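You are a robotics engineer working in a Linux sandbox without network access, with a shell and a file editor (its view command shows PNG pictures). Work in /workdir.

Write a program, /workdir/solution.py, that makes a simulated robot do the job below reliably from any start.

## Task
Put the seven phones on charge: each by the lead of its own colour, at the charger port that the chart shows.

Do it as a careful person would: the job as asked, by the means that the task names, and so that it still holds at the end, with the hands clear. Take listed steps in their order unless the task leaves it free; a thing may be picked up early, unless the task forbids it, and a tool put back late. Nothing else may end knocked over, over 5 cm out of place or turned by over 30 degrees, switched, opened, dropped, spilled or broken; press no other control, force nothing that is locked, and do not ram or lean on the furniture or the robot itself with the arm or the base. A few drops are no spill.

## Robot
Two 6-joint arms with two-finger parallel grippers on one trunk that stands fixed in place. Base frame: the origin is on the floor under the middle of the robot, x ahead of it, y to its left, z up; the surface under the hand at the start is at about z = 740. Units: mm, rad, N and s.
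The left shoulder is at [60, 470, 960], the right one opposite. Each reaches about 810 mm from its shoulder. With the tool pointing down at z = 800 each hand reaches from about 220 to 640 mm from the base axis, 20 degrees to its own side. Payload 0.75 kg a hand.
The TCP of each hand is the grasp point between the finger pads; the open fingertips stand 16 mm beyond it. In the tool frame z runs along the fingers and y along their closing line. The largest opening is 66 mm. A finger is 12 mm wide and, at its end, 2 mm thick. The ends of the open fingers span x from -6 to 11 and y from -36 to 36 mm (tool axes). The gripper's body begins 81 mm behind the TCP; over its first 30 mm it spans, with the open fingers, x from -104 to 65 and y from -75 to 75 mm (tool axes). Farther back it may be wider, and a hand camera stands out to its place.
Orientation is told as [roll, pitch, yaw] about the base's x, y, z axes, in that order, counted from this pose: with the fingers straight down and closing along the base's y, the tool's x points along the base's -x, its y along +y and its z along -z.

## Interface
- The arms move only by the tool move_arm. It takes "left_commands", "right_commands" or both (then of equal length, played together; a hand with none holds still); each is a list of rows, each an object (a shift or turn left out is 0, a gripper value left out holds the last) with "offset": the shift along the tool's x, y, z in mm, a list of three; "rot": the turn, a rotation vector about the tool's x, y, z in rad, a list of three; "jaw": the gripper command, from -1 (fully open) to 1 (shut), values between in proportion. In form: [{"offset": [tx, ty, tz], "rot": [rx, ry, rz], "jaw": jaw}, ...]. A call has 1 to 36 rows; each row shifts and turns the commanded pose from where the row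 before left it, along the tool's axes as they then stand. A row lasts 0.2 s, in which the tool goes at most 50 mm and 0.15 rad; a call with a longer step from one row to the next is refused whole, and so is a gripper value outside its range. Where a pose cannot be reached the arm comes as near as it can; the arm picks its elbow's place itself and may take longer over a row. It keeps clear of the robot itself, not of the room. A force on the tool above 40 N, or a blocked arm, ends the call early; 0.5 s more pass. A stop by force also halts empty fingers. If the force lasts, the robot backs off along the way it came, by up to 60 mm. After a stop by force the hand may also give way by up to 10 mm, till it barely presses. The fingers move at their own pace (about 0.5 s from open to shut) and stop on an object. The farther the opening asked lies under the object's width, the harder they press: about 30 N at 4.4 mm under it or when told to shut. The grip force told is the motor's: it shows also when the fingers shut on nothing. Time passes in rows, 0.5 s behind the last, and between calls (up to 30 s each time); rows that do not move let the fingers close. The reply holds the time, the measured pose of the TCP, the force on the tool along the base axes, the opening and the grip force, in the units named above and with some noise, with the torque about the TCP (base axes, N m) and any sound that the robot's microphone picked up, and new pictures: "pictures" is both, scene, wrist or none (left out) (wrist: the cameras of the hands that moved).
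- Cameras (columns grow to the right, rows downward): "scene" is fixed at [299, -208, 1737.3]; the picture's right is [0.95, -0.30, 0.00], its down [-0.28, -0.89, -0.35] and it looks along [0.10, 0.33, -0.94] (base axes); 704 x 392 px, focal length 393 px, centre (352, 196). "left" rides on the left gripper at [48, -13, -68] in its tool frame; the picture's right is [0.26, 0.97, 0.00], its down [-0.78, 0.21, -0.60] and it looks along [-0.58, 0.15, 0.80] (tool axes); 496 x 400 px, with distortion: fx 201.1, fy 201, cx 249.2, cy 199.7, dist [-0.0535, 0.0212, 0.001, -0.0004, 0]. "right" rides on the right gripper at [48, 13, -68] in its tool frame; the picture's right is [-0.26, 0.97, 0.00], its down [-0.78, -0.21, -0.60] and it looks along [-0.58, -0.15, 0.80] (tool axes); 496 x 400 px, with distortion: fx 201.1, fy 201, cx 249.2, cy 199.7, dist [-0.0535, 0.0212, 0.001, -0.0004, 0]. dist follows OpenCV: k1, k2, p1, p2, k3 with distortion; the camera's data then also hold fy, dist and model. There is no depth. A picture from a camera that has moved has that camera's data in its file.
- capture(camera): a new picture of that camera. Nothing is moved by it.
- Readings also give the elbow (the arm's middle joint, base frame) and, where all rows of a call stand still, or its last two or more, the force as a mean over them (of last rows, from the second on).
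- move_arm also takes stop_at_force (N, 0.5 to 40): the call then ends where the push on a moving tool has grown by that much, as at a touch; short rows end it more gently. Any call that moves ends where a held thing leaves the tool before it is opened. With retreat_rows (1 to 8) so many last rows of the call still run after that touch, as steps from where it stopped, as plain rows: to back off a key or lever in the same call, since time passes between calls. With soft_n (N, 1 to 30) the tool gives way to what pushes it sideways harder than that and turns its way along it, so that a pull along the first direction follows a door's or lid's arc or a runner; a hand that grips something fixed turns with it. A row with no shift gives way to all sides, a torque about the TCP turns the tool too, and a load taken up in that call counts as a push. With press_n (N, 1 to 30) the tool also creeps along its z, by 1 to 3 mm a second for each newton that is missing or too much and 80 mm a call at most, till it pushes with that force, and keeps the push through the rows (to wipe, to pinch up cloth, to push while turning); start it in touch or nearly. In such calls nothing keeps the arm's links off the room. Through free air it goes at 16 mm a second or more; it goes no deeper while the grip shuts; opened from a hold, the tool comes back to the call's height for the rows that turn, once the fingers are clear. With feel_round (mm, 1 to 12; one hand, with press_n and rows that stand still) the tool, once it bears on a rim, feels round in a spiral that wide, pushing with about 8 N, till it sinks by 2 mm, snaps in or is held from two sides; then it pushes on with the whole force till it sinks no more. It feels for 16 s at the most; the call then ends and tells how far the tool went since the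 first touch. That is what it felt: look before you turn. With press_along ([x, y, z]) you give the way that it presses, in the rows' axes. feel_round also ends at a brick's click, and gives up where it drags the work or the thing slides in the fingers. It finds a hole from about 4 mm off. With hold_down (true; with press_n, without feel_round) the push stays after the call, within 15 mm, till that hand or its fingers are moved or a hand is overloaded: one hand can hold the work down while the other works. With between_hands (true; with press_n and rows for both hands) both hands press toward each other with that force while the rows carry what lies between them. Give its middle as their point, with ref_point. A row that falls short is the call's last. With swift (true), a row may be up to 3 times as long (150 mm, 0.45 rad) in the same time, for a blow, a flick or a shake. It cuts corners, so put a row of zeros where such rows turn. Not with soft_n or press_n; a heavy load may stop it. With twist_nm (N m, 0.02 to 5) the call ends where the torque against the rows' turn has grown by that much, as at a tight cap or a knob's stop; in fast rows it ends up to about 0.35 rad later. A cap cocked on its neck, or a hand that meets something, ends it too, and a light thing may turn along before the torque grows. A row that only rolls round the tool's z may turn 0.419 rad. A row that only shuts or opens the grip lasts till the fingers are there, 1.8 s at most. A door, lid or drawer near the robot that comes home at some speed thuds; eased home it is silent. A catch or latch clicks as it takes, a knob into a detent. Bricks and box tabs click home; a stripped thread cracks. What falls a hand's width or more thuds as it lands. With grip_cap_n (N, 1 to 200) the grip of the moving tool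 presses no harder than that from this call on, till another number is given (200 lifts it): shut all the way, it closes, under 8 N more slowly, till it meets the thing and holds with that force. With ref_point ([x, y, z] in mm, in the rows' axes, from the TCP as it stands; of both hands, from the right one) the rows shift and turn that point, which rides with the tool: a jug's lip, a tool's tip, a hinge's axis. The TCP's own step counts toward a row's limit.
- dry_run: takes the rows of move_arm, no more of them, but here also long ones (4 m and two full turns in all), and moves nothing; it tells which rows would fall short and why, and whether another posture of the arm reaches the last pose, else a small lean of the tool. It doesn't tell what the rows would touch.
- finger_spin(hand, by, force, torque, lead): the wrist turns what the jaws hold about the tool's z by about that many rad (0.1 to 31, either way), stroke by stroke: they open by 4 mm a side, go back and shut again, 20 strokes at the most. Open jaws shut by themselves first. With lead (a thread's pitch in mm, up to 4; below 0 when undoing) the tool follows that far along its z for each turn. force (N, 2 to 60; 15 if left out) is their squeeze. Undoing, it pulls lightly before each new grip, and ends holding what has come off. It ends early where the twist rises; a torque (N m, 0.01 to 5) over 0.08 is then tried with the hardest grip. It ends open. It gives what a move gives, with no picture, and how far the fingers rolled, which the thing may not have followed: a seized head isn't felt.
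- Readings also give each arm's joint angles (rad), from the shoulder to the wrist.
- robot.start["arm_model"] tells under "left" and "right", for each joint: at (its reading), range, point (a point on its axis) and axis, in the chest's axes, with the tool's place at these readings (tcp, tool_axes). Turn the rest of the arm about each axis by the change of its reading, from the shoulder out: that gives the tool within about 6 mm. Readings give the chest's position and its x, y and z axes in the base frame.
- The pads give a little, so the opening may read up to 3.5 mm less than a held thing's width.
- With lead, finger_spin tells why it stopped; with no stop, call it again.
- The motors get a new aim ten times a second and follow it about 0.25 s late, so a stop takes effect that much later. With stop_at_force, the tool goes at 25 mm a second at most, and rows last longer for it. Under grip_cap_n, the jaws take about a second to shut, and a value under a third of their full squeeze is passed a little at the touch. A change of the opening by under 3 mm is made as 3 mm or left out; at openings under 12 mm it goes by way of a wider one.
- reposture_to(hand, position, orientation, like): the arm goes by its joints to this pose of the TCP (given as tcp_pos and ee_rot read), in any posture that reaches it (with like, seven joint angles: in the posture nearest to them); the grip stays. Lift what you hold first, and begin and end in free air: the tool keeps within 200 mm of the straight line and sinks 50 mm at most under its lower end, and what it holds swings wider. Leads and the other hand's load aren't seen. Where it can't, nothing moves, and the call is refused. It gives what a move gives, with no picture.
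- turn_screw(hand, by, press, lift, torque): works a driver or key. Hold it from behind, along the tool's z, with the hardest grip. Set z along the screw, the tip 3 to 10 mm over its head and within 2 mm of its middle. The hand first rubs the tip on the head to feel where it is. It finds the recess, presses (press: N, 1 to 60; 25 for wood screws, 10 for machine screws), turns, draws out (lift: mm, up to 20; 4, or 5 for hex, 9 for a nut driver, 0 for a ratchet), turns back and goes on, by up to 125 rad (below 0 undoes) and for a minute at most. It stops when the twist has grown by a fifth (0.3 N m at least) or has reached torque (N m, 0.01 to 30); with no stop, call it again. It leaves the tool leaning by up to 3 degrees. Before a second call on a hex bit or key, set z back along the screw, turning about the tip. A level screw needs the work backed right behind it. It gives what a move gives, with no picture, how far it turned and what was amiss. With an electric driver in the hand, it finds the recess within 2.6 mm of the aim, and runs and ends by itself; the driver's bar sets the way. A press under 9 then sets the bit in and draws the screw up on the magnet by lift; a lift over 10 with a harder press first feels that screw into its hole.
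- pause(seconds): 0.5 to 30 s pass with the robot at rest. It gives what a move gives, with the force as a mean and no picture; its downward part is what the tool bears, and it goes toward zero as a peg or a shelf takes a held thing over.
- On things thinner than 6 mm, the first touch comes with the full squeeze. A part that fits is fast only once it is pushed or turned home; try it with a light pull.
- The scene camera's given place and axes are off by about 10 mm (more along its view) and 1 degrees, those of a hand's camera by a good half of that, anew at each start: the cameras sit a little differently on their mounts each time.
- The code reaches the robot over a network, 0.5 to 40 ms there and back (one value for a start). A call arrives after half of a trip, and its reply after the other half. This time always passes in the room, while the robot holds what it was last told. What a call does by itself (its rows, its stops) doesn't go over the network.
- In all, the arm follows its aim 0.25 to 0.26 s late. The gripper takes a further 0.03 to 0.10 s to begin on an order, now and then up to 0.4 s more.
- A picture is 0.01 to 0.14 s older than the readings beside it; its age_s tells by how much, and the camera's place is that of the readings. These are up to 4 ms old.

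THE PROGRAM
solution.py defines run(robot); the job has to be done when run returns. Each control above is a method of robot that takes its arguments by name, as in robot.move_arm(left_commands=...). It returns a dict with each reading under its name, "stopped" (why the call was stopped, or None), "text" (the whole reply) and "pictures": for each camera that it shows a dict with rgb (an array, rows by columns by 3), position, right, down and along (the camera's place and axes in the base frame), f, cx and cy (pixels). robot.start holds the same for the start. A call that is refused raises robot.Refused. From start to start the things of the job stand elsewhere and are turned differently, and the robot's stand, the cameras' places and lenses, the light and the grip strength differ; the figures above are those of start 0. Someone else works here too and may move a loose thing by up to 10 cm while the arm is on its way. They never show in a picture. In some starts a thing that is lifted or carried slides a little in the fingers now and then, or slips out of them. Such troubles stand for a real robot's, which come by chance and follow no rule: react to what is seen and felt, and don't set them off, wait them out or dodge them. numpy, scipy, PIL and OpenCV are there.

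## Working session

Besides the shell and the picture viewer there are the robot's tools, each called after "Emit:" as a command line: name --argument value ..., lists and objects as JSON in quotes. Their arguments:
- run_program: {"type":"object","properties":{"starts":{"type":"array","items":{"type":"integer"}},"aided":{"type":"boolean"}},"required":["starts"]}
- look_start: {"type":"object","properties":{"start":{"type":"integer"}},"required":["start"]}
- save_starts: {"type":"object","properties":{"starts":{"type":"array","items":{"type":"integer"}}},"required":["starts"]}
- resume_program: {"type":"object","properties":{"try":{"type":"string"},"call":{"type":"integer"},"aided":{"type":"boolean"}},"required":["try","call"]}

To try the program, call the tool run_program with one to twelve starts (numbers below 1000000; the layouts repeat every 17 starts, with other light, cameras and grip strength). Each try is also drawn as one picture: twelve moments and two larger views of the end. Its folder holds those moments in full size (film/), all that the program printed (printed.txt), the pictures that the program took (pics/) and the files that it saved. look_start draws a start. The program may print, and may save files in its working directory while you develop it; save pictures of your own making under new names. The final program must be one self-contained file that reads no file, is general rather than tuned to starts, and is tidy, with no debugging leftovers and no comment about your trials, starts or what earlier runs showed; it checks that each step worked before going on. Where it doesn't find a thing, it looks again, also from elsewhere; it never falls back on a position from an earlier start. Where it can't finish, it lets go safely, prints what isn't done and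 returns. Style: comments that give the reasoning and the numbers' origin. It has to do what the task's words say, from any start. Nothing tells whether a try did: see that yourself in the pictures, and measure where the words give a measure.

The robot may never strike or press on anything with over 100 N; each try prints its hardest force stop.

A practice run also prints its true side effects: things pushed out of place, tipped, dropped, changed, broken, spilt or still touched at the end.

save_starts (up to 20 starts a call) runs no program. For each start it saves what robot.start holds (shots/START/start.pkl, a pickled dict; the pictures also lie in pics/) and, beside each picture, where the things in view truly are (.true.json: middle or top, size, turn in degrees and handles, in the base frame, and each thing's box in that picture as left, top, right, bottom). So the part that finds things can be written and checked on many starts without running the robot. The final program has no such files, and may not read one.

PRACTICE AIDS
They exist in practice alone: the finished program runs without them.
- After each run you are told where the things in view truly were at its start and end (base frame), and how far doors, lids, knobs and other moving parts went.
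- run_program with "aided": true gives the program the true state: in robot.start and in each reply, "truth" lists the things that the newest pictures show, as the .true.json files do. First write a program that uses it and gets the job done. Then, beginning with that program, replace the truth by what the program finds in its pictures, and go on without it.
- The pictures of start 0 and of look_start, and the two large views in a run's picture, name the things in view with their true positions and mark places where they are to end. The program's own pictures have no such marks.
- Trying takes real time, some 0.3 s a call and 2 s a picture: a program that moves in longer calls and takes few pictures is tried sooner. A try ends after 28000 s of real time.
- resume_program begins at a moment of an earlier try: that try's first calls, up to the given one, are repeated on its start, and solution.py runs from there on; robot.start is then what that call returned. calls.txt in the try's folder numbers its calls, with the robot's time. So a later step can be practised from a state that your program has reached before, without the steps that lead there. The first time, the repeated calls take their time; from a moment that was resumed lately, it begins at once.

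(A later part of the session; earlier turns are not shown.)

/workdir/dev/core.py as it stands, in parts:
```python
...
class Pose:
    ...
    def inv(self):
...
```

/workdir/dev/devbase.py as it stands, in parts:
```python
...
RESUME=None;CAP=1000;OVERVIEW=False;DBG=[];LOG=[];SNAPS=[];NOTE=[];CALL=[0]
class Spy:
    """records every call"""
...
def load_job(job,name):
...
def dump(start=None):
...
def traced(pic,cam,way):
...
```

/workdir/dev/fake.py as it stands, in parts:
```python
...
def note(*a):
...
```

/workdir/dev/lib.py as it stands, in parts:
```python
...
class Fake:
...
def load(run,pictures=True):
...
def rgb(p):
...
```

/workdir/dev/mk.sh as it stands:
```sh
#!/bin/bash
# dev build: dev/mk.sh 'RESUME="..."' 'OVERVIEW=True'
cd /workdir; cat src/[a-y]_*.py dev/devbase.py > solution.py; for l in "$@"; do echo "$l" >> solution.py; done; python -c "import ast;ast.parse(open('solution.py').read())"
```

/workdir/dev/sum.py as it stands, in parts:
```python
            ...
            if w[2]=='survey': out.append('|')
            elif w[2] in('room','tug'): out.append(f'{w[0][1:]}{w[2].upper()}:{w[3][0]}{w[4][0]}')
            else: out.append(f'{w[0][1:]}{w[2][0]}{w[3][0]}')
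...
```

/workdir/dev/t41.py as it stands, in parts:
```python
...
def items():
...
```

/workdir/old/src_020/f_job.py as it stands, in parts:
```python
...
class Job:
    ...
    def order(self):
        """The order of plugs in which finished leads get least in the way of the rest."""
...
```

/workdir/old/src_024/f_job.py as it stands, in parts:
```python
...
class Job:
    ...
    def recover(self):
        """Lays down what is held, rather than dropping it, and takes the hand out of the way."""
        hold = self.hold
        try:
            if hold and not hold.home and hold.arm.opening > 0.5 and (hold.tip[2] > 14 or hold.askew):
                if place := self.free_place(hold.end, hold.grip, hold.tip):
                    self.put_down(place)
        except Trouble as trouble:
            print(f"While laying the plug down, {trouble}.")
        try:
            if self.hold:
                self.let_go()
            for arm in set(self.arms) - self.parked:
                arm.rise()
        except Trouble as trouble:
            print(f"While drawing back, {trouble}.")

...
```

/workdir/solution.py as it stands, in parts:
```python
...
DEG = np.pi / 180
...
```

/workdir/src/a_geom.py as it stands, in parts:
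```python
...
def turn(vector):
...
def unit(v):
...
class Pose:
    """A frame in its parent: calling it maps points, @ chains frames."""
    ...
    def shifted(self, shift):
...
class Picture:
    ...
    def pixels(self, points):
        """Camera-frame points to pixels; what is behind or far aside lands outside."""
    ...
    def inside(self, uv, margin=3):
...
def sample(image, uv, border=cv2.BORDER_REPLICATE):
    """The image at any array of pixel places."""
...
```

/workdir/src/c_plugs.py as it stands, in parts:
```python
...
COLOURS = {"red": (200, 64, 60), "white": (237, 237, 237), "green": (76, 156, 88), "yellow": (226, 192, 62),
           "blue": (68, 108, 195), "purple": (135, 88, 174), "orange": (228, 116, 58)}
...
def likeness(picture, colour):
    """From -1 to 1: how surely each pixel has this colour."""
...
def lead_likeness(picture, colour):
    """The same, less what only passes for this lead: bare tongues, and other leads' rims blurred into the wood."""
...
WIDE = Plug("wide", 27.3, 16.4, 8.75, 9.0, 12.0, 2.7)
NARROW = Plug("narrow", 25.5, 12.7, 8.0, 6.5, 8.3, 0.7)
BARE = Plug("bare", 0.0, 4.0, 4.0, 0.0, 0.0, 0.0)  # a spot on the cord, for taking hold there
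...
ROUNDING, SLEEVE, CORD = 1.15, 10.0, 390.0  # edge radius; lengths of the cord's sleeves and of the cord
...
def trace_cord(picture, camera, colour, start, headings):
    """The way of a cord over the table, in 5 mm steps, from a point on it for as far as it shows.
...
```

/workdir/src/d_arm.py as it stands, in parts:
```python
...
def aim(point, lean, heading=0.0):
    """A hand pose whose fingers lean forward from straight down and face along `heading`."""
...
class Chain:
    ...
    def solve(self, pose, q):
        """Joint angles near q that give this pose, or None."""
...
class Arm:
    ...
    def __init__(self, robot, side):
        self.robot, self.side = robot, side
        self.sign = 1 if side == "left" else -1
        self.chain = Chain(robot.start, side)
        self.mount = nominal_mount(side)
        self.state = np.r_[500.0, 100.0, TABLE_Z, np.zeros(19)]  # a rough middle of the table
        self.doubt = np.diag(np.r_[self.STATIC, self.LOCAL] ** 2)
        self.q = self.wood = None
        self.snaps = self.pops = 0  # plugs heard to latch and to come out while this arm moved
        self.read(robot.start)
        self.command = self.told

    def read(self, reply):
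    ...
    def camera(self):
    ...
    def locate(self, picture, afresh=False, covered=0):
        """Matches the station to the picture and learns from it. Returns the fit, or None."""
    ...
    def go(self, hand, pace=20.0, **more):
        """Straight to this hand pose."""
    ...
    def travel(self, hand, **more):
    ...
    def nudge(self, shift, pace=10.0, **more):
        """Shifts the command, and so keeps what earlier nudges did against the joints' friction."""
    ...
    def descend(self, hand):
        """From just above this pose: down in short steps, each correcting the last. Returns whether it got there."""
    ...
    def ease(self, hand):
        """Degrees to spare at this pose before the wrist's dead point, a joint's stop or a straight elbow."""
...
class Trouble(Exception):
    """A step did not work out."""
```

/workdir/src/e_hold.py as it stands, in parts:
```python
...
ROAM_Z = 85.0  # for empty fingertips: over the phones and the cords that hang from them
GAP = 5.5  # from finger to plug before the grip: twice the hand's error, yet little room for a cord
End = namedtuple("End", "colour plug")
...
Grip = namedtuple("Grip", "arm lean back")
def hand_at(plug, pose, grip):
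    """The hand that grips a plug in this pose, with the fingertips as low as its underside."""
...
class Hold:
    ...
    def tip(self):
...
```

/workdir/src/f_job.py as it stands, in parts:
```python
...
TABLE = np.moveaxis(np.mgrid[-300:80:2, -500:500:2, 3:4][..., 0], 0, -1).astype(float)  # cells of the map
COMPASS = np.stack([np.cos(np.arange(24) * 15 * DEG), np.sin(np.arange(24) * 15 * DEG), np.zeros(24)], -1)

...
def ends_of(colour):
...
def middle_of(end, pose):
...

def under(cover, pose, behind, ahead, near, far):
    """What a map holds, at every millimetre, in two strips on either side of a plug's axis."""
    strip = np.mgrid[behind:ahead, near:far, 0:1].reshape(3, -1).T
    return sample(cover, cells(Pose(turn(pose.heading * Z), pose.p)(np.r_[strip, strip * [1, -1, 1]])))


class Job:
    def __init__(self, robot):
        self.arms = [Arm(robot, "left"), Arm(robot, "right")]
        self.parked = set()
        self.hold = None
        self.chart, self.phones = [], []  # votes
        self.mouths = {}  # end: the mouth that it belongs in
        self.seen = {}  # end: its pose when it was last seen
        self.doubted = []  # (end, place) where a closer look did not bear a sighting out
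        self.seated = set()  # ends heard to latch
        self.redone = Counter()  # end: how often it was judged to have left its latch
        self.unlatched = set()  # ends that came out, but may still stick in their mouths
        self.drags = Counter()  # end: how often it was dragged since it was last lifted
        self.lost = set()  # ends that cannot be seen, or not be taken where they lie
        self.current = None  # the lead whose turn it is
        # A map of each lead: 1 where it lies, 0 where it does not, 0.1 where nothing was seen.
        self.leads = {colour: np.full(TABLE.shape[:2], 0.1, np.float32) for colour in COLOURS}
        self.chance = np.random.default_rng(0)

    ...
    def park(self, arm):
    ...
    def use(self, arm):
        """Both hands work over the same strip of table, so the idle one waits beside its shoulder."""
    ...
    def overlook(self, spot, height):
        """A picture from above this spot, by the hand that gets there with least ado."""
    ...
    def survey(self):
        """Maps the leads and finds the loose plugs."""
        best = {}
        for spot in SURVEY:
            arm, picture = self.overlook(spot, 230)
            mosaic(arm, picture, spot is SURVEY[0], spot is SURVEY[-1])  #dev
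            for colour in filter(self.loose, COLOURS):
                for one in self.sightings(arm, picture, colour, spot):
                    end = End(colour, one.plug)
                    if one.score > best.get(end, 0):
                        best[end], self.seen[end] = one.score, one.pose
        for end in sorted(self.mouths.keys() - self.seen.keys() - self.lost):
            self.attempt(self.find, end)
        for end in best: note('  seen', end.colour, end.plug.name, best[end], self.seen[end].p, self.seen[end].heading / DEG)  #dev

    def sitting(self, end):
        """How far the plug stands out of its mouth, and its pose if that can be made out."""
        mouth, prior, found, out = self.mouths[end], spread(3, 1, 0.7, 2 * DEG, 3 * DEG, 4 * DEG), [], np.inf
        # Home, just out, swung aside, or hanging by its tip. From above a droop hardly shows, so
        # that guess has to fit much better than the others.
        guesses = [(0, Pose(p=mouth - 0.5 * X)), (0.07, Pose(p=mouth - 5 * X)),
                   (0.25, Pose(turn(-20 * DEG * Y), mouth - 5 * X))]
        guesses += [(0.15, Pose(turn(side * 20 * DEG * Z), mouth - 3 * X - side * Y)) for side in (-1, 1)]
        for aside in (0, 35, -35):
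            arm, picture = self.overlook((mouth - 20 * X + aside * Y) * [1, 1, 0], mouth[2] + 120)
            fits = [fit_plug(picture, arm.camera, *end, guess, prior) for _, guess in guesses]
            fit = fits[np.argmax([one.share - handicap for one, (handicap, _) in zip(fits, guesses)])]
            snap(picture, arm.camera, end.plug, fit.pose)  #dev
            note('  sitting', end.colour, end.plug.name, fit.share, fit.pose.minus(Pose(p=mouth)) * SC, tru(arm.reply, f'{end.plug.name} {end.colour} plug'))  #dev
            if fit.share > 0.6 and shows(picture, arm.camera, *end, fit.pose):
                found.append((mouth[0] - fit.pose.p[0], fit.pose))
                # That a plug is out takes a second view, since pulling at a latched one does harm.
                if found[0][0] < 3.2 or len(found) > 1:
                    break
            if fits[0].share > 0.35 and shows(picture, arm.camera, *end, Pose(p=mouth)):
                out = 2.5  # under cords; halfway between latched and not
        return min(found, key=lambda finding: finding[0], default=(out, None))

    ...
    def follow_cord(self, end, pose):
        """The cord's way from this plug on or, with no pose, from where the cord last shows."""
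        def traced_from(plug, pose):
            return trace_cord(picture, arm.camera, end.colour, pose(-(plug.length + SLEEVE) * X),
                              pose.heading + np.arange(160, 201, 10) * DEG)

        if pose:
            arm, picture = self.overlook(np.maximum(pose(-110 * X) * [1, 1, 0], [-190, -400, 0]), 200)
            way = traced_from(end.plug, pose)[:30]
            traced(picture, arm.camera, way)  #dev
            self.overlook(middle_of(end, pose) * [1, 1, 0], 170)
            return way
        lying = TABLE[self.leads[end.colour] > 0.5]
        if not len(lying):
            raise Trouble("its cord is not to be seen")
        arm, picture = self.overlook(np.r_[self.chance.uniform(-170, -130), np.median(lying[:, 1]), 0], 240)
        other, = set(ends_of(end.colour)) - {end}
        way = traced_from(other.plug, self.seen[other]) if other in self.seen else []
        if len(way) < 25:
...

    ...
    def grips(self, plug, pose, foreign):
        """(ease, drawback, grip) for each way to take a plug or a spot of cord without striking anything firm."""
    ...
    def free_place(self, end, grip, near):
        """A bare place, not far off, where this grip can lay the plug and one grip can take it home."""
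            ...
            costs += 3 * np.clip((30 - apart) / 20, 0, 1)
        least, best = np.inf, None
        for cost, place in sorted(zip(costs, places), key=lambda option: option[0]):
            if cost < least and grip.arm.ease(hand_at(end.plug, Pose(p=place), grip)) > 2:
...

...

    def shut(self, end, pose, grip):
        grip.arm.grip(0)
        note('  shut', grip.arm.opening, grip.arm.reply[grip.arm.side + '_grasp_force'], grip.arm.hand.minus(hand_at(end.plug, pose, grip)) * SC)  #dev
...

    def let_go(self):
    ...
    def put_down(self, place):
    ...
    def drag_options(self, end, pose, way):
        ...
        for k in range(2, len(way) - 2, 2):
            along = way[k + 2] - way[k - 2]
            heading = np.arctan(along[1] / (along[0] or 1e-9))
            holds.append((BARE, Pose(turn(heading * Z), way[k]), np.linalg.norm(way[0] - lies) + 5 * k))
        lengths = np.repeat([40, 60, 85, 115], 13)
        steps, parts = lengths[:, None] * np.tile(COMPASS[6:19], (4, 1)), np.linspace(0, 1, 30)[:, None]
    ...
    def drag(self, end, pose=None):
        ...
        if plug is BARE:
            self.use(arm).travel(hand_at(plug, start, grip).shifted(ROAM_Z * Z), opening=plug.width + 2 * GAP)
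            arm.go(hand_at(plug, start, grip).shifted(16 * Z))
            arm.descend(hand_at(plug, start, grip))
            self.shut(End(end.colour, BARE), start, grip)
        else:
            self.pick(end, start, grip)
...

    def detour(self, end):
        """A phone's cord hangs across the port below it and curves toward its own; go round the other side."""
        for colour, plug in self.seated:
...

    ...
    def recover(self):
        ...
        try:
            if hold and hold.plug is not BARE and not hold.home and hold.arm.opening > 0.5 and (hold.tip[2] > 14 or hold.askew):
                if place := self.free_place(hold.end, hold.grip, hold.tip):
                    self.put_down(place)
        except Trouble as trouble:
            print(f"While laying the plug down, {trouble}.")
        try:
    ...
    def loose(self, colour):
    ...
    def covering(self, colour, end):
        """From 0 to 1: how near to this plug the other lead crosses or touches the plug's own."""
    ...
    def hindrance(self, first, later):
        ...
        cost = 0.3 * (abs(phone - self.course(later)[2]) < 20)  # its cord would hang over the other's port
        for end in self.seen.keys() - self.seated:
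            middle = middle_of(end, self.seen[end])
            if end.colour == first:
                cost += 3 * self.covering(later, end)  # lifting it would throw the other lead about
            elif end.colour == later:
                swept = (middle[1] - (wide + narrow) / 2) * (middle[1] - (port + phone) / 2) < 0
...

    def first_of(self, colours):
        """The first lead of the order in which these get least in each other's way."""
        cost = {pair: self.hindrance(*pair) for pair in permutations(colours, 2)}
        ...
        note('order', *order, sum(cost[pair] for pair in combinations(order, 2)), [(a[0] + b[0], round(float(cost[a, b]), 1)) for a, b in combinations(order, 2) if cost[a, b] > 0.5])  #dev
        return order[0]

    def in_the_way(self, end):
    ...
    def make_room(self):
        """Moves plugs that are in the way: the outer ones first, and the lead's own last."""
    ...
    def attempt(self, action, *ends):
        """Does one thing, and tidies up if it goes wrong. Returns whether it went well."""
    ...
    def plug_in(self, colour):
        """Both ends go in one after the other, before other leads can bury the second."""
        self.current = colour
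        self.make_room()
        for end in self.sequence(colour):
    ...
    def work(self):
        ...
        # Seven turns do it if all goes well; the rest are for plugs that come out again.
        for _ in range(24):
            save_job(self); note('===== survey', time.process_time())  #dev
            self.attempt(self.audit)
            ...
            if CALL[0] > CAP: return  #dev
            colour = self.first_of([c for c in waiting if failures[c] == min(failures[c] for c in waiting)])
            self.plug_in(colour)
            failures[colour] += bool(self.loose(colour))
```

View /workdir/v/a.png

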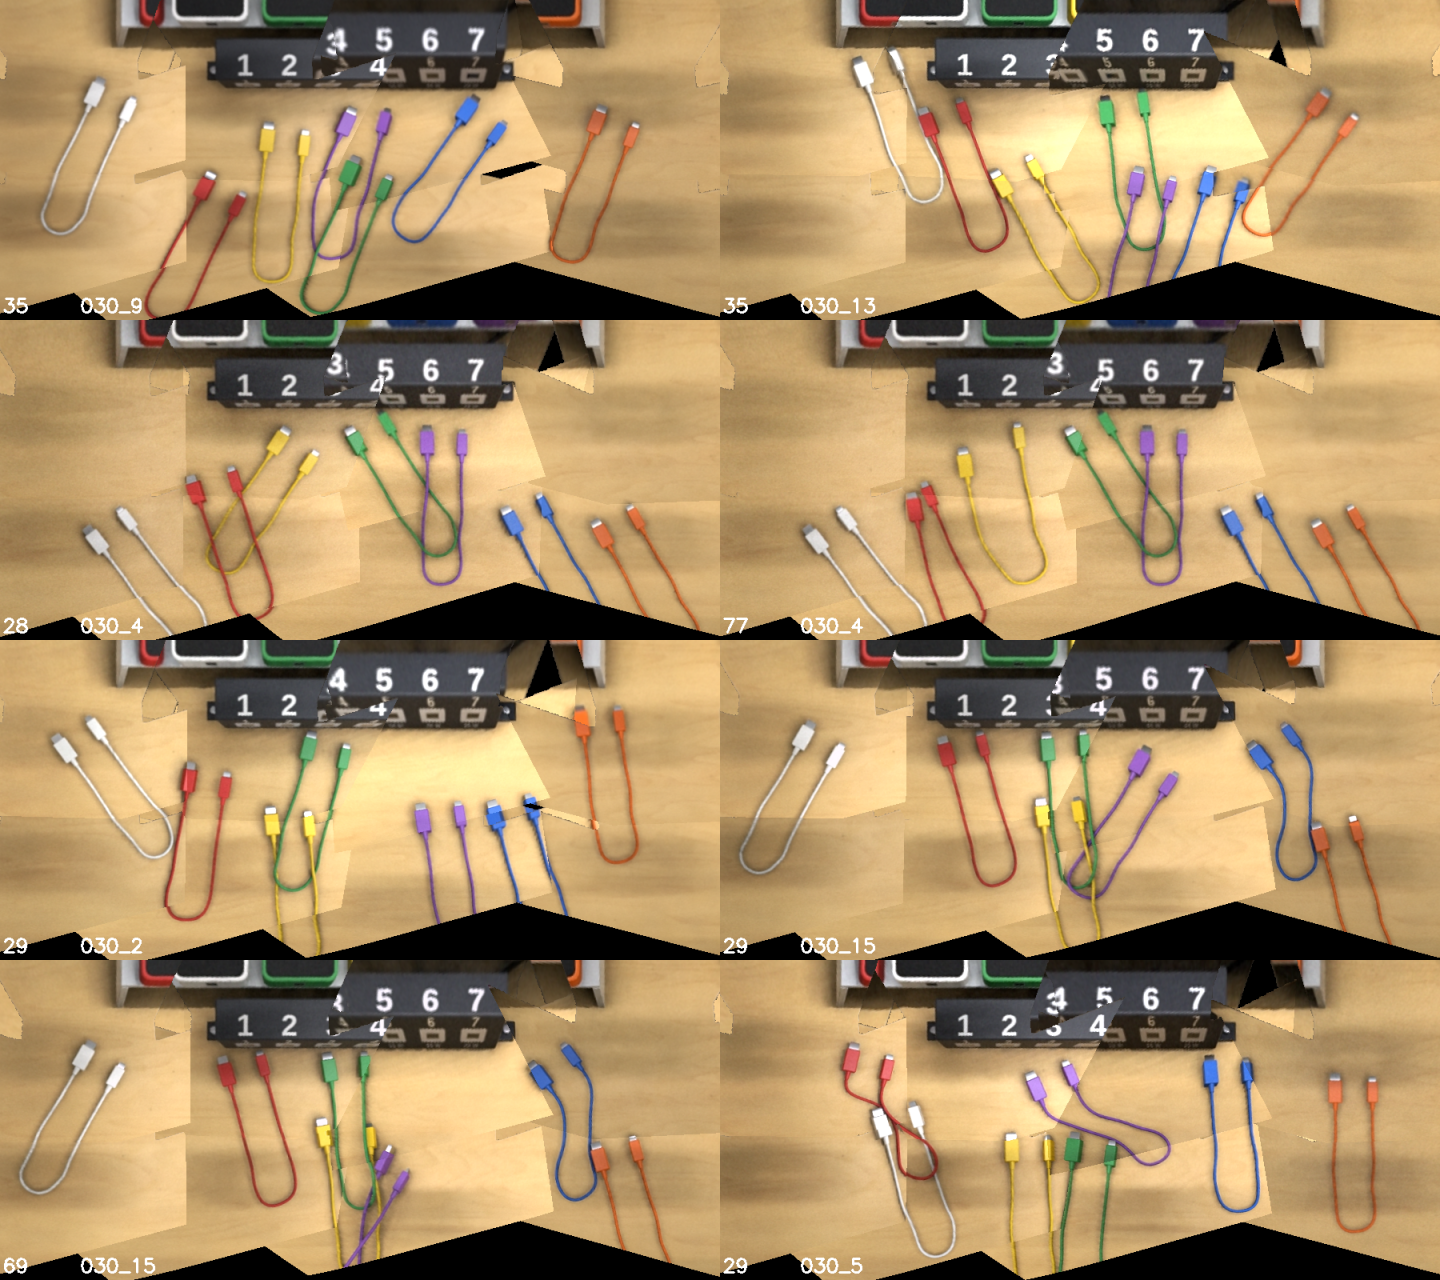

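```bash
cd /workdir; cat > dev/t62.py <<'E'
exec(open('/workdir/dev/lib.py').read())
start,logs=load('030_4');job=Job(Fake(start));load_job(job,glob.glob('/workdir/runs/030_start4/job*.pkl')[0])
ys=range(300,-301,-50);print(' '*22,*['%4d'%y for y in ys])
for arm in job.arms:
  for h in (90,-90):
    for x,z,t in ((-70,240,0),(-70,240,25),(-135,120,0),(-135,120,15),(-225,5,0),(-225,5,10)):
        row=[]
        for y in ys:
            hand=hand_at(BARE,Pose(turn(h*DEG*Z),[x,y,2]),Grip(arm,0,0)).shifted(z*Z)
            hand=Pose(turn(-t*DEG*Y)@hand.R,hand.p)
            row.append(arm.ease(hand))
        print('%5s %4d %4d %3d %2d'%(arm.side,h,x,z,t),*['%4d'%e if e>-99 else '   .' for e in row])
E
python dev/t62.py
```

```text
                        300  250  200  150  100   50    0  -50 -100 -150 -200 -250 -300
 left   90  -70 240  0   32   31   29   27   23   19   13    3    .    .    .    .    .
 left   90  -70 240 25   41   39   38   37   34   30   25   19   11    .    .    .    .
 left   90 -135 120  0   42   42   42   41   38   34   29   23   15    4    .    .    .
 left   90 -135 120 15   28   29   31   33   36   37   34   28   21   13   -4    .    .
 left   90 -225   5  0   14   16   18   21   25   29   34   33   27   19    8    .    .
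 left   90 -225   5 10    0    3    7   11   16   21   21   18   17   16   12    .    .
 left  -90  -70 240  0   32   31   29   27   23   18   12    2    .    .    .    .    .
 left  -90  -70 240 25   40   39   38   37   34   30   25   18   10    .    .    .    .
 left  -90 -135 120  0   42   42   42   41   37   33   28   22   15    3    .    .    .
 left  -90 -135 120 15   27   28   30   33   36   37   33   28   21   12    .    .    .
 left  -90 -225   5  0   14   15   17   20   24   29   34   33   26   18    7    .    .
 left  -90 -225   5 10    0    2    6   11   16   21   27   33   29   21   11    .    .
right   90  -70 240  0    .    .    .    .    .    .    .    .    .    .    .    9   16
right   90  -70 240 25    .    .    .    .    .    .    .    .    .    3   15   22   28
right   90 -135 120  0    .    .    .    .    .    .    .    .    .   10   19   26   31
right   90 -135 120 15    .    .    .    .    .    .    .    .    5   16   24   31   36
right   90 -225   5  0    .    .    .    .    .    .    .    .   12   22   29   35   29
right   90 -225   5 10    .    .    .    .    .    .    .    0   15   24   31   29   23
right  -90  -70 240  0    .    .    .    .    .    .    .    .    .    .   -1   11   17
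right  -90  -70 240 25    .    .    .    .    .    .    .    .    .    6   16   23   29
right  -90 -135 120  0    .    .    .    .    .    .    .    .   -5   12   20   27   32
right  -90 -135 120 15    .    .    .    .    .    .    .    .    7   18   26   32   37
right  -90 -225   5  0    .    .    .    .    .    .    .    .   15   23   30   33   28
right  -90 -225   5 10    .    .    .    .    .    .    .    5   14   14   14   16   19
```

```bash
cd /workdir; grep -h " shut " runs/030_start*/notes.txt | cut -c1-60; python - <<'E'
p='src/c_plugs.py';s=open(p).read()
s+='''

def crossings(picture, camera, colour, way, others):
    """(place, colour) for each millimetre of a lead's way where one of the other leads shows in its stead."""
    fine = np.linspace(way[:-1], way[1:], 5, endpoint=False, axis=1).reshape(-1, 3)
    across = np.cross(Z, unit(np.gradient(fine, axis=0)))
    uv = picture.pixels(camera.inv()(fine + np.array([0, -1, 1])[:, None, None] * across))
    gone = sample(likeness(picture, colour), uv).max(0) < 0
    gone &= picture.inside(uv[0]) & (sample(picture.fingers, uv[0]) == 0)
    return [(place, other) for other in others
            for place in fine[gone & (sample(lead_likeness(picture, other), uv[0]) > 0.2)]]
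'''
open(p,'w').write(s)

p='src/f_job.py';s=open(p).read()
s=s.replace('''COMPASS = np.stack(''','''# A lead that hangs by its middle is 230 mm long. Along this line (x, z) its plugs touch down before the
# charger, and the cord is drawn out behind them.
LAYING = ((-70, 240), (-75, 200), (-135, 120), (-200, 50), (-225, 5))
COMPASS = np.stack(''')
s=s.replace('''def under(cover, pose''','''def cord_spot(way, k):
    """A pose for gripping a cord at this step of its way; like a plug's, it faces the station more than not."""
    along = way[k + 2] - way[k - 2]
    return Pose(turn(np.arctan(along[1] / (along[0] or 1e-9)) * Z), way[k])


def cord_from(picture, camera, end, pose):
    return trace_cord(picture, camera, end.colour, pose(-(end.plug.length + SLEEVE) * X),
                      pose.heading + np.arange(160, 201, 10) * DEG)


def under(cover, pose''')
s=s.replace('''        self.current = None  # the lead whose turn it is
''','''        self.current = None  # the lead whose turn it is
        self.beneath = set()  # (lower, upper) for loose leads that cross
        self.relaid = set()  # leads that were once taken up whole
''')
s=s.replace('''            self.attempt(self.find, end)
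        for end in best: note(''','''            self.attempt(self.find, end)
        self.beneath = set()
        for colour in filter(self.touched_by, COLOURS):
            tally = Counter(upper for _, upper in self.trace_lead(colour)[1])
            # A cord is 4 mm thick; a single millimetre of another colour may be a blend.
            self.beneath |= {(colour, upper) for upper in tally if tally[upper] > 1}
        note('beneath', *self.beneath)  #dev
        for end in best: note(''')
s=s.replace('''    def sitting(self, end):
''','''    def lying(self, colour):
        """The ends of this lead that are known to lie on the table."""
        return [end for end in self.loose(colour) if end in self.seen and end not in self.lost | self.unlatched]

    def touched_by(self, colour):
        """The other loose leads that meet this one on the map."""
        near = cv2.dilate(self.leads[colour], np.ones((5, 5))) > 0.5
        # Far from a lead's plugs, what shows of its colour is a blend of others.
        return [other for other in COLOURS if other != colour and (near & (self.leads[other] > 0.5)).any()
                and any(abs(self.seen[one].p - self.seen[two].p)[1] < 200
                        for one in self.lying(colour) for two in self.lying(other))]

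    def trace_lead(self, colour):
        """The lead's way from each loose plug on to beyond its middle, and where others lie on it."""
        poses = {end: self.seen[end] for end in self.lying(colour)}
        spot = np.mean([pose(-160 * X) for pose in poses.values()], 0)
        arm, picture = self.overlook(np.clip(spot, [-235, -400, 0], [-100, 400, 0]), 220)
        ways, found = {}, []
        for end, pose in poses.items():
            body = pose(-np.arange(2, end.plug.length + SLEEVE - 3, 5)[:, None] * X)
            ways[end] = np.r_[body, cord_from(picture, arm.camera, end, pose)[:44]]
            found += crossings(picture, arm.camera, colour, ways[end], self.touched_by(colour))
        note('  lead', colour, *[len(w) for w in ways.values()], dict(Counter(c for _, c in found)))  #dev
        traced(picture, arm.camera, np.vstack(list(ways.values())))  #dev
        return ways, found

    def sitting(self, end):
''')
s=s.replace('''        def traced_from(plug, pose):
            return trace_cord(picture, arm.camera, end.colour, pose(-(plug.length + SLEEVE) * X),
                              pose.heading + np.arange(160, 201, 10) * DEG)

''','')
s=s.replace("way = traced_from(end.plug, pose)[:30]","way = cord_from(picture, arm.camera, end, pose)[:30]")
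s=s.replace("way = traced_from(other.plug, self.seen[other]) if other in self.seen else []","way = cord_from(picture, arm.camera, other, self.seen[other]) if other in self.seen else []")
s=s.replace('''        lying = TABLE[self.leads[end.colour] > 0.5]
        if not len(lying):
            raise Trouble("its cord is not to be seen")
''','''        # Other things of its colour are wider than a plug, or small; the cord is the largest thin patch.
        shown = (self.leads[end.colour] > 0.5).astype(np.uint8)
        shown &= 1 - cv2.dilate(cv2.erode(shown, np.ones((12, 12))), np.ones((27, 27)))
        _, patches, boxes, _ = cv2.connectedComponentsWithStats(cv2.dilate(shown, np.ones((7, 7))))
        spans = 2 * np.hypot(boxes[1:, 2], boxes[1:, 3])
        if spans.max(initial=0) < 80:
            raise Trouble("its cord is not to be seen")
        lying = TABLE[(patches == 1 + np.argmax(spans)) & (shown > 0)]
''')
s=s.replace('''            along = way[k + 2] - way[k - 2]
            heading = np.arctan(along[1] / (along[0] or 1e-9))
            holds.append((BARE, Pose(turn(heading * Z), way[k]), np.linalg.norm(way[0] - lies) + 5 * k))
''','''            holds.append((BARE, cord_spot(way, k), np.linalg.norm(way[0] - lies) + 5 * k))
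''')
s=s.replace('''            self.use(arm).travel(hand_at(plug, start, grip).shifted(ROAM_Z * Z), opening=plug.width + 2 * GAP)
            arm.go(hand_at(plug, start, grip).shifted(16 * Z))
            arm.descend(hand_at(plug, start, grip))
            self.shut(End(end.colour, BARE), start, grip)
''','''            self.pick_cord(end.colour, start, grip)
''')
s=s.replace('''    def shut(self, end, pose, grip):
''','''    def pick_cord(self, colour, pose, grip):
        arm, hand = self.use(grip.arm), hand_at(BARE, pose, grip)
        arm.travel(hand.shifted(ROAM_Z * Z), opening=BARE.width + 2 * GAP)
        arm.go(hand.shifted(16 * Z))
        arm.descend(hand)
        self.shut(End(colour, BARE), pose, grip)
        if arm.opening < 0.5:
            raise Trouble("the fingers missed the cord")

    def shut(self, end, pose, grip):
''')
s=s.replace('''    def detour(self, end):
''','''    def relay_options(self, colour):
        """(cost, where to take the cord, grip, which way the cord's spot is to face when it is laid down)"""
        ways, found = self.trace_lead(colour)
        for end, other in permutations(ways):
            way = ways[end]
            foreign = self.foreign(end, self.seen[end], way)
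            # The middle is 46 steps from either plug's shoulder.
            for k in range(28, len(way) - 2, 2):
                start = cord_spot(way, k)
                # Turned so, the hanging lead has each plug on the side where it now lies.
                side = (self.seen[end].p - self.seen[other].p)[1] * (way[k - 2] - way[k + 2]) @ start.R[:, 0]
                near = min([np.linalg.norm(place - start.p) for place, _ in found], default=35)
                for ease, drawback, grip in self.grips(BARE, start, foreign):
                    if not grip.lean and grip.arm.ease(hand_at(BARE, start, grip).shifted(LAYING[0][1] * Z)) > 0:
                        cost = drawback - min(ease, 8) / 2 + (abs(k - 46) + max(35 - near, 0)) / 3
                        yield cost, start, grip, np.copysign(90 * DEG, side)

    def relay(self):
        """Draws the current lead out from under others by its middle, and lays it down on top of them."""
        colour = self.current
        self.relaid.add(colour)
        options = list(self.relay_options(colour))
        if not options:
            raise Trouble(f"the middle of the {colour} lead is out of reach")
        _, start, grip, heading = min(options, key=lambda option: option[0])
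        others = np.max([cover * (1 if self.lying(name) else 8) for name, cover in self.leads.items() if name != colour], 0)

        def line(y):
            return [hand_at(BARE, Pose(turn(heading * Z), [x, y, 2]), grip).shifted(z * Z) for x, z in LAYING]

        def cost(y):
            # The plugs come to lie up to 80 mm to either side, and must not drop into a plugged lead's loop.
            return abs(y - start.p[1]) / 100 + 20 * under(others * (others > 0.9), Pose(p=y * Y), -140, -30, 0, 80).mean()

        y = min((y for y in range(-280, 281, 20) if min(map(grip.arm.ease, line(y))) > 2), key=cost, default=None)
        note('  relay', colour, _, start.p, start.heading / DEG, heading / DEG, y, y is not None and cost(y), grip.arm.side)  #dev
        if y is None or cost(y) > 4:
            raise Trouble(f"there is no room to lay the {colour} lead down again")
        self.pick_cord(colour, start, grip)
        grip.arm.nudge(LAYING[0][1] * Z, pace=12, stop_at_force=30)
        grip.arm.travel(line(y)[0])
        for hand in line(y)[1:]:
            grip.arm.go(hand, pace=8)
        self.let_go()
        for end in ends_of(colour):
            del self.seen[end]

    def detour(self, end):
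''')
s=s.replace('''        try:
            if hold and hold.plug is not BARE and not hold.home and hold.arm.opening > 0.5 and (hold.tip[2] > 14 or hold.askew):
                if place := self.free_place(hold.end, hold.grip, hold.tip):
                    self.put_down(place)
''','''        try:
            if hold and not hold.home and hold.arm.opening > 0.5 and (hold.tip[2] > 14 or hold.askew):
                if hold.plug is BARE:
                    hold.arm.nudge((6 - hold.tip[2]) * Z)
                elif place := self.free_place(hold.end, hold.grip, hold.tip):
                    self.put_down(place)
''')
s=s.replace('''        least, best = np.inf, None
        for cost, place in sorted(zip(costs''','''        if self.hold and self.hold.askew and end.colour == self.current:
            # What keeps a plug on its side is an arch or a curl in its cord; drawing the ends apart takes that out.
            for other in self.seen.keys() & ends_of(end.colour) - {end}:
                costs += abs(np.linalg.norm(places - self.seen[other].p, axis=1) - 260) / 25
        least, best = np.inf, None
        for cost, place in sorted(zip(costs''').replace("self.seen.keys() & ends_of(end.colour) - {end}","self.seen.keys() & set(ends_of(end.colour)) - {end}")
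s=s.replace('''        for end in self.seen.keys() - self.seated:
            middle = middle_of(end, self.seen[end])
            if end.colour == first:
                cost += 3 * self.covering(later, end)  # lifting it would throw the other lead about
''','''        cost += 5 * ((first, later) in self.beneath)  # lifting it would throw the other lead about
        for end in self.seen.keys() - self.seated:
            middle = middle_of(end, self.seen[end])
            if end.colour == first:
                cost += 2 * self.covering(later, end) * ((later, first) not in self.beneath)
''')
s=s.replace('''    def first_of(self, colours):
        """The first lead of the order in which these get least in each other's way."""''','''    def order(self, colours):
        """The order in which these leads get least in each other's way."""''')
s=s.replace("        return order[0]\n","        return order\n")
s=s.replace('''            colour = self.first_of([c for c in waiting if failures[c] == min(failures[c] for c in waiting)])
            self.plug_in(colour)
            failures[colour] += bool(self.loose(colour))
''','''            order = self.order([c for c in waiting if failures[c] == min(failures[c] for c in waiting)])
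            # Where each of two leads lies on the other, no order helps.
            linked = [lower for lower, upper in combinations(order, 2)
                      if (lower, upper) in self.beneath and lower not in self.relaid and len(self.lying(lower)) == 2]
            self.current = (linked or order)[0]
            if linked:
                note('===== relay', self.current, 'x')  #dev
                self.attempt(self.relay)
            else:
                self.plug_in(self.current)
                failures[self.current] += bool(self.loose(self.current))
''')
s=s.replace('''        self.current = colour
        self.make_room()''','''        self.make_room()''')
s=s.replace("for _ in range(24):\n            save_job","for _ in range(28):\n            save_job")
open(p,'w').write(s)

p='src/d_arm.py';s=open(p).read()
s=s.replace('''            self.command = self.told
            raise Trouble(f"the {self.side} hand stopped short")''','''            # A hand that is held back by a cord, on the other hand, still has its aim.
            if np.linalg.norm(self.force) < 20:
                self.command = self.told
            raise Trouble(f"the {self.side} hand stopped short")''')
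open(p,'w').write(s)
p='dev/sum.py';s=open(p).read()
s=s.replace("in('room','tug')","in('room','tug','relay')")
open(p,'w').write(s)
E
grep -n "LEANS" src/*.py; cat dev/fake.py
```

```text
#49   shut 2.20 32.00 [ 0.8  -0.86  0.72  0.53 -0.54 -0.19]
#79   shut 1.30 32.30 [-0.62 -0.91  0.66 -0.61 -0.65 -0.08]
#58   shut 0.00 18.80 [ 0.69 -0.79  2.91 -0.51 -0.53 -0.23]
#57   shut 1.90 29.70 [ 0.55 -0.69  0.72  0.5  -0.61 -0.05]
#87   shut 1.50 29.80 [-0.5   2.23  1.18 -0.53 -0.3  -0.02]
#50   shut 2.60 33.00 [ 1.05  0.61  2.07 -0.29 -0.78 -0.18]
#79   shut 1.50 33.40 [ 0.63  0.47  0.63 -0.18 -0.65  0.33]
#63   shut 1.50 33.20 [-0.1   0.89  0.63 -0.09 -0.7   0.27]
#47   shut 2.30 30.10 [ 0.14  0.33  0.17 -0.23 -1.06 -0.22]
#87   shut 2.10 29.50 [ 0.16  0.93  0.1   0.23 -0.59  0.31]
#50   shut 1.80 32.70 [-1.12  2.77  1.   -0.06 -0.06  0.12]
src/f_job.py:6:LEANS = np.arange(-10, 41, 5) * DEG
src/f_job.py:372:                for lean in LEANS:
src/f_job.py:394:        onward = [other for other in (Grip(arm, lean, 15) for lean in LEANS[::-1] for arm in self.arms)
# smoke test: runs the handling code against an ideal arm with canned pictures
exec(open('/workdir/dev/lib.py').read())
os.makedirs('/tmp/smoke',exist_ok=True)
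run,call=sys.argv[1].split(':');start,logs=load(run);d=glob.glob('/workdir/runs/'+run.replace('_','_start'))[0]
js=sorted((int(f.split('job')[-1][:-4]),f) for f in glob.glob(d+'/job*.pkl'));n,f=[j for j in js if j[0]>=int(call)][0]
job=Job(Fake(start));load_job(job,f);l=next(l for l in logs[n:] if l['r']['pictures']);side=list(l['r']['pictures'])[0];arm=job.arms[side=='right'];arm.q=None;arm.read(l['r']);rgb(l['r']['pictures'][side]);p=arm.picture()
os.chdir('/tmp/smoke');cam=arm.camera
def note(*a):
    if a[0].strip() not in('find','gap','feel','down','seen','push','sitting','aim'): print(*[fmt(x) for x in a])
uv, shown = table_view(p, cam, TABLE, steep=0.6)
for colour, cover in job.leads.items(): cover[shown] = sample(lead_likeness(p, colour), uv[shown]) > 0
class A: camera=cam;reply={}
job.overlook=lambda *a:(A,p)
e=End(sys.argv[2],WIDE if sys.argv[3]=='wide' else NARROW)
for a in job.arms:
    def play(rows,look,a=a,**o):
        a.told=a.command;q=a.chain.solve(a.command,a.q);a.q=a.q if q is None else q
        for r in rows:
            if 'jaw' in r: a.opening=max(33*(1-r['jaw']),e.plug.width-.6)
        if job.hold and np.isfinite(job.hold.snaps) and job.hold.tip[0]>job.mouths[e][0]+5 and not job.hold.home: a.snaps+=1
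    a.play=play;a.picture=lambda:p;a.locate=lambda *a,**k:None
pose=job.find(e);job.current=e.colour
real=fit_plug
def fit_plug(picture,camera,colour,plug,guess,*a,**k): return real(picture,camera,colour,plug,guess,*a,**k) if camera is cam else Fit(guess,0,[],1)
def shows(*a): return True
def snap(*a): pass
for name,f in dict(drag=lambda:job.drag(e,pose),lost=lambda:job.drag(e),shift=lambda:job.shift(e,pose),clear=lambda:job.clear(e),c1=lambda:job.connect(e),c2=lambda:job.connect(e),review=job.review,
      rec=lambda:(job.pick(e,pose,job.direct_grip(e,pose)),job.hold.lift(job.columns),job.recover()),aud=lambda:(setattr(arm,'pops',1),job.audit()),plug=lambda:job.plug_in(e.colour)).items():
    t=time.time();print('---',name);job.seen[e]=pose;job.attempt(f);print('%.1f s'%(time.time()-t),len(job.seated))
```

```bash
cd /workdir; diff old/src_030/f_job.py src/f_job.py | grep -c '^[<>]'; grep -n "def relay\|def pick_cord\|def trace_lead\|def touched_by\|def order\|def crossings\|first_of\|traced_from" src/*.py; cat > dev/fake2.py <<'E'
# smoke test of survey / relay against an ideal arm, with a canned picture
exec(open('/workdir/dev/lib.py').read())
os.makedirs('/tmp/smoke',exist_ok=True)
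run,call=sys.argv[1].split(':');start,logs=load(run);d=glob.glob('/workdir/runs/'+run.replace('_','_start'))[0]
js=sorted((int(f.split('job')[-1][:-4]),f) for f in glob.glob(d+'/job*.pkl'));f=js[0][1]
job=Job(Fake(start));load_job(job,f);l=[l for l in logs if l['n']<=int(call) and l['r']['pictures']][-1];side=list(l['r']['pictures'])[0];arm=job.arms[side=='right'];arm.q=None;arm.read(l['r']);rgb(l['r']['pictures'][side]);p=arm.picture();arm.locate(p)
os.chdir('/tmp/smoke');cam=arm.camera
class A: camera=cam;reply={}
job.overlook=lambda *a:(A,p)
for a in job.arms:
    def play(rows,look,a=a,**o):
        a.told=a.command;q=a.chain.solve(a.command,a.q);a.q=a.q if q is None else q
        for r in rows:
            if 'jaw' in r: a.opening=max(33*(1-r['jaw']),2)
    a.play=play;a.picture=lambda:p;a.locate=lambda *a,**k:None
print({c:job.touched_by(c) for c in COLOURS})
t=time.time();job.survey();print('survey',time.time()-t);print(job.order(list(COLOURS)))
job.current=sys.argv[2];t=time.time();print(job.attempt(job.relay),time.time()-t)
E
python dev/fake2.py 030_4:32 green | grep -v "seen\|down" | cut -c1-200; python dev/fake.py 021_7:245 green narrow | cut -c1-160 | grep -v "hemmed\|shut\|measure\|locate"
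```

```text
171
src/c_plugs.py:255:def crossings(picture, camera, colour, way, others):
src/f_job.py:197:    def touched_by(self, colour):
src/f_job.py:205:    def trace_lead(self, colour):
src/f_job.py:459:    def pick_cord(self, colour, pose, grip):
src/f_job.py:561:    def relay_options(self, colour):
src/f_job.py:578:    def relay(self):
src/f_job.py:731:    def order(self, colours):
{'red': ['yellow'], 'white': [], 'green': ['purple'], 'yellow': ['red'], 'blue': [], 'purple': ['green'], 'orange': []}
  lead red 16 32 {}
  lead green 34 37 {'purple': 6}
  lead yellow 31 34 {'red': 6}
  lead purple 29 26 {}
beneath (green purple) (yellow red)
survey 9.345427989959717
order red purple green blue yellow white orange 7.89 [('ry', 2.3), ('pb', 3.0), ('gy', 2.3)]
('red', 'purple', 'green', 'blue', 'yellow', 'white', 'orange')
  lead green 34 37 {'purple': 6}
  relay green 3.63 [-126.22 -104.56    2.  ] 37.01 -90.00 -40 1.47 left
  shut 2 0.10 [ 0.13 -0.02  0.7   0.   -0.05  0.06]
True 1.681777000427246
--- drag
  drag 0.26 bare [-112.19   -6.5     2.  ] -42.57 [-140.47   21.78    2.  ] [-68.11 -18.07   3.58] left 0.00 0
1.5 s 5
--- lost
  drag 23.74 bare [-73.43 -35.11   2.  ] 2.00 [-95.43  46.99   2.  ] [-54.65  -9.9    2.  ] left 0.00 0
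2.4 s 5
--- shift
  place [-50.  10.   4.] 0.53 0.53
  place [-50.  10.   4.] 0.53 0.53
  shift left 30.00 18
  lay flat 78.00 0.00
0.3 s 5
--- clear
0.1 s 5
--- c1
  drag 0.27 bare [-112.17   -7.11    2.  ] -44.63 [-140.46   21.17    2.  ] [-67.91 -18.34   3.62] left 0.00 0
1.7 s 5
--- c2
  drag 0.32 bare [-112.17   -7.11    2.  ] -44.63 [-140.46   21.17    2.  ] [-67.91 -18.34   3.62] left 0.00 0
1.6 s 5
--- review
UNSEAT red wide
UNSEAT white narrow
UNSEAT red narrow
1.2 s 2
--- rec
  grip (14 26.30 left 30.00 18)
  place [-50.   0.   4.] 0.47 0.47
  lay flat 78.00 0.00
0.2 s 2
--- aud
0.0 s 2
--- plug
===== room yellow narrow
===== green narrow 10.05
  grip (14 26.45 left 30.00 18)
  relaxed [5.35 0.18 0.07] [-11.3   8.4   0.7] True
0.4 s 3
```

```bash
cd /workdir; sed -i 's/grip.arm.nudge(LAYING\[0\]\[1\] \* Z, pace=12, stop_at_force=30)/grip.arm.nudge(LAYING[0][1] * Z, pace=12)/' src/f_job.py; cat > src/g_run.py <<'E'


def run(robot):
    robot = Spy(robot)  #dev
    job = Job(robot)
    if RESUME: load_job(job, RESUME)  #dev
    if RESUME or job.attempt(job.prepare) or job.attempt(job.prepare):  #dev
    #final if job.attempt(job.prepare) or job.attempt(job.prepare):
        job.attempt(job.work) or job.attempt(job.work)
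    dump(robot.start)  #dev
    for arm in job.arms:
        try:
            job.park(arm)
        except Trouble as trouble:
            print(f"While parking, {trouble}.")
    left = [f"the {plug.name} {colour} plug" for colour in COLOURS for plug in (WIDE, NARROW)
            if End(colour, plug) not in job.seated]
    print("Not plugged in: " + ", ".join(left) + "." if left else "All seven phones are on charge.")
E
dev/mk.sh CAP=1400; cp -r src old/src_031
```

```text
(no output)
```

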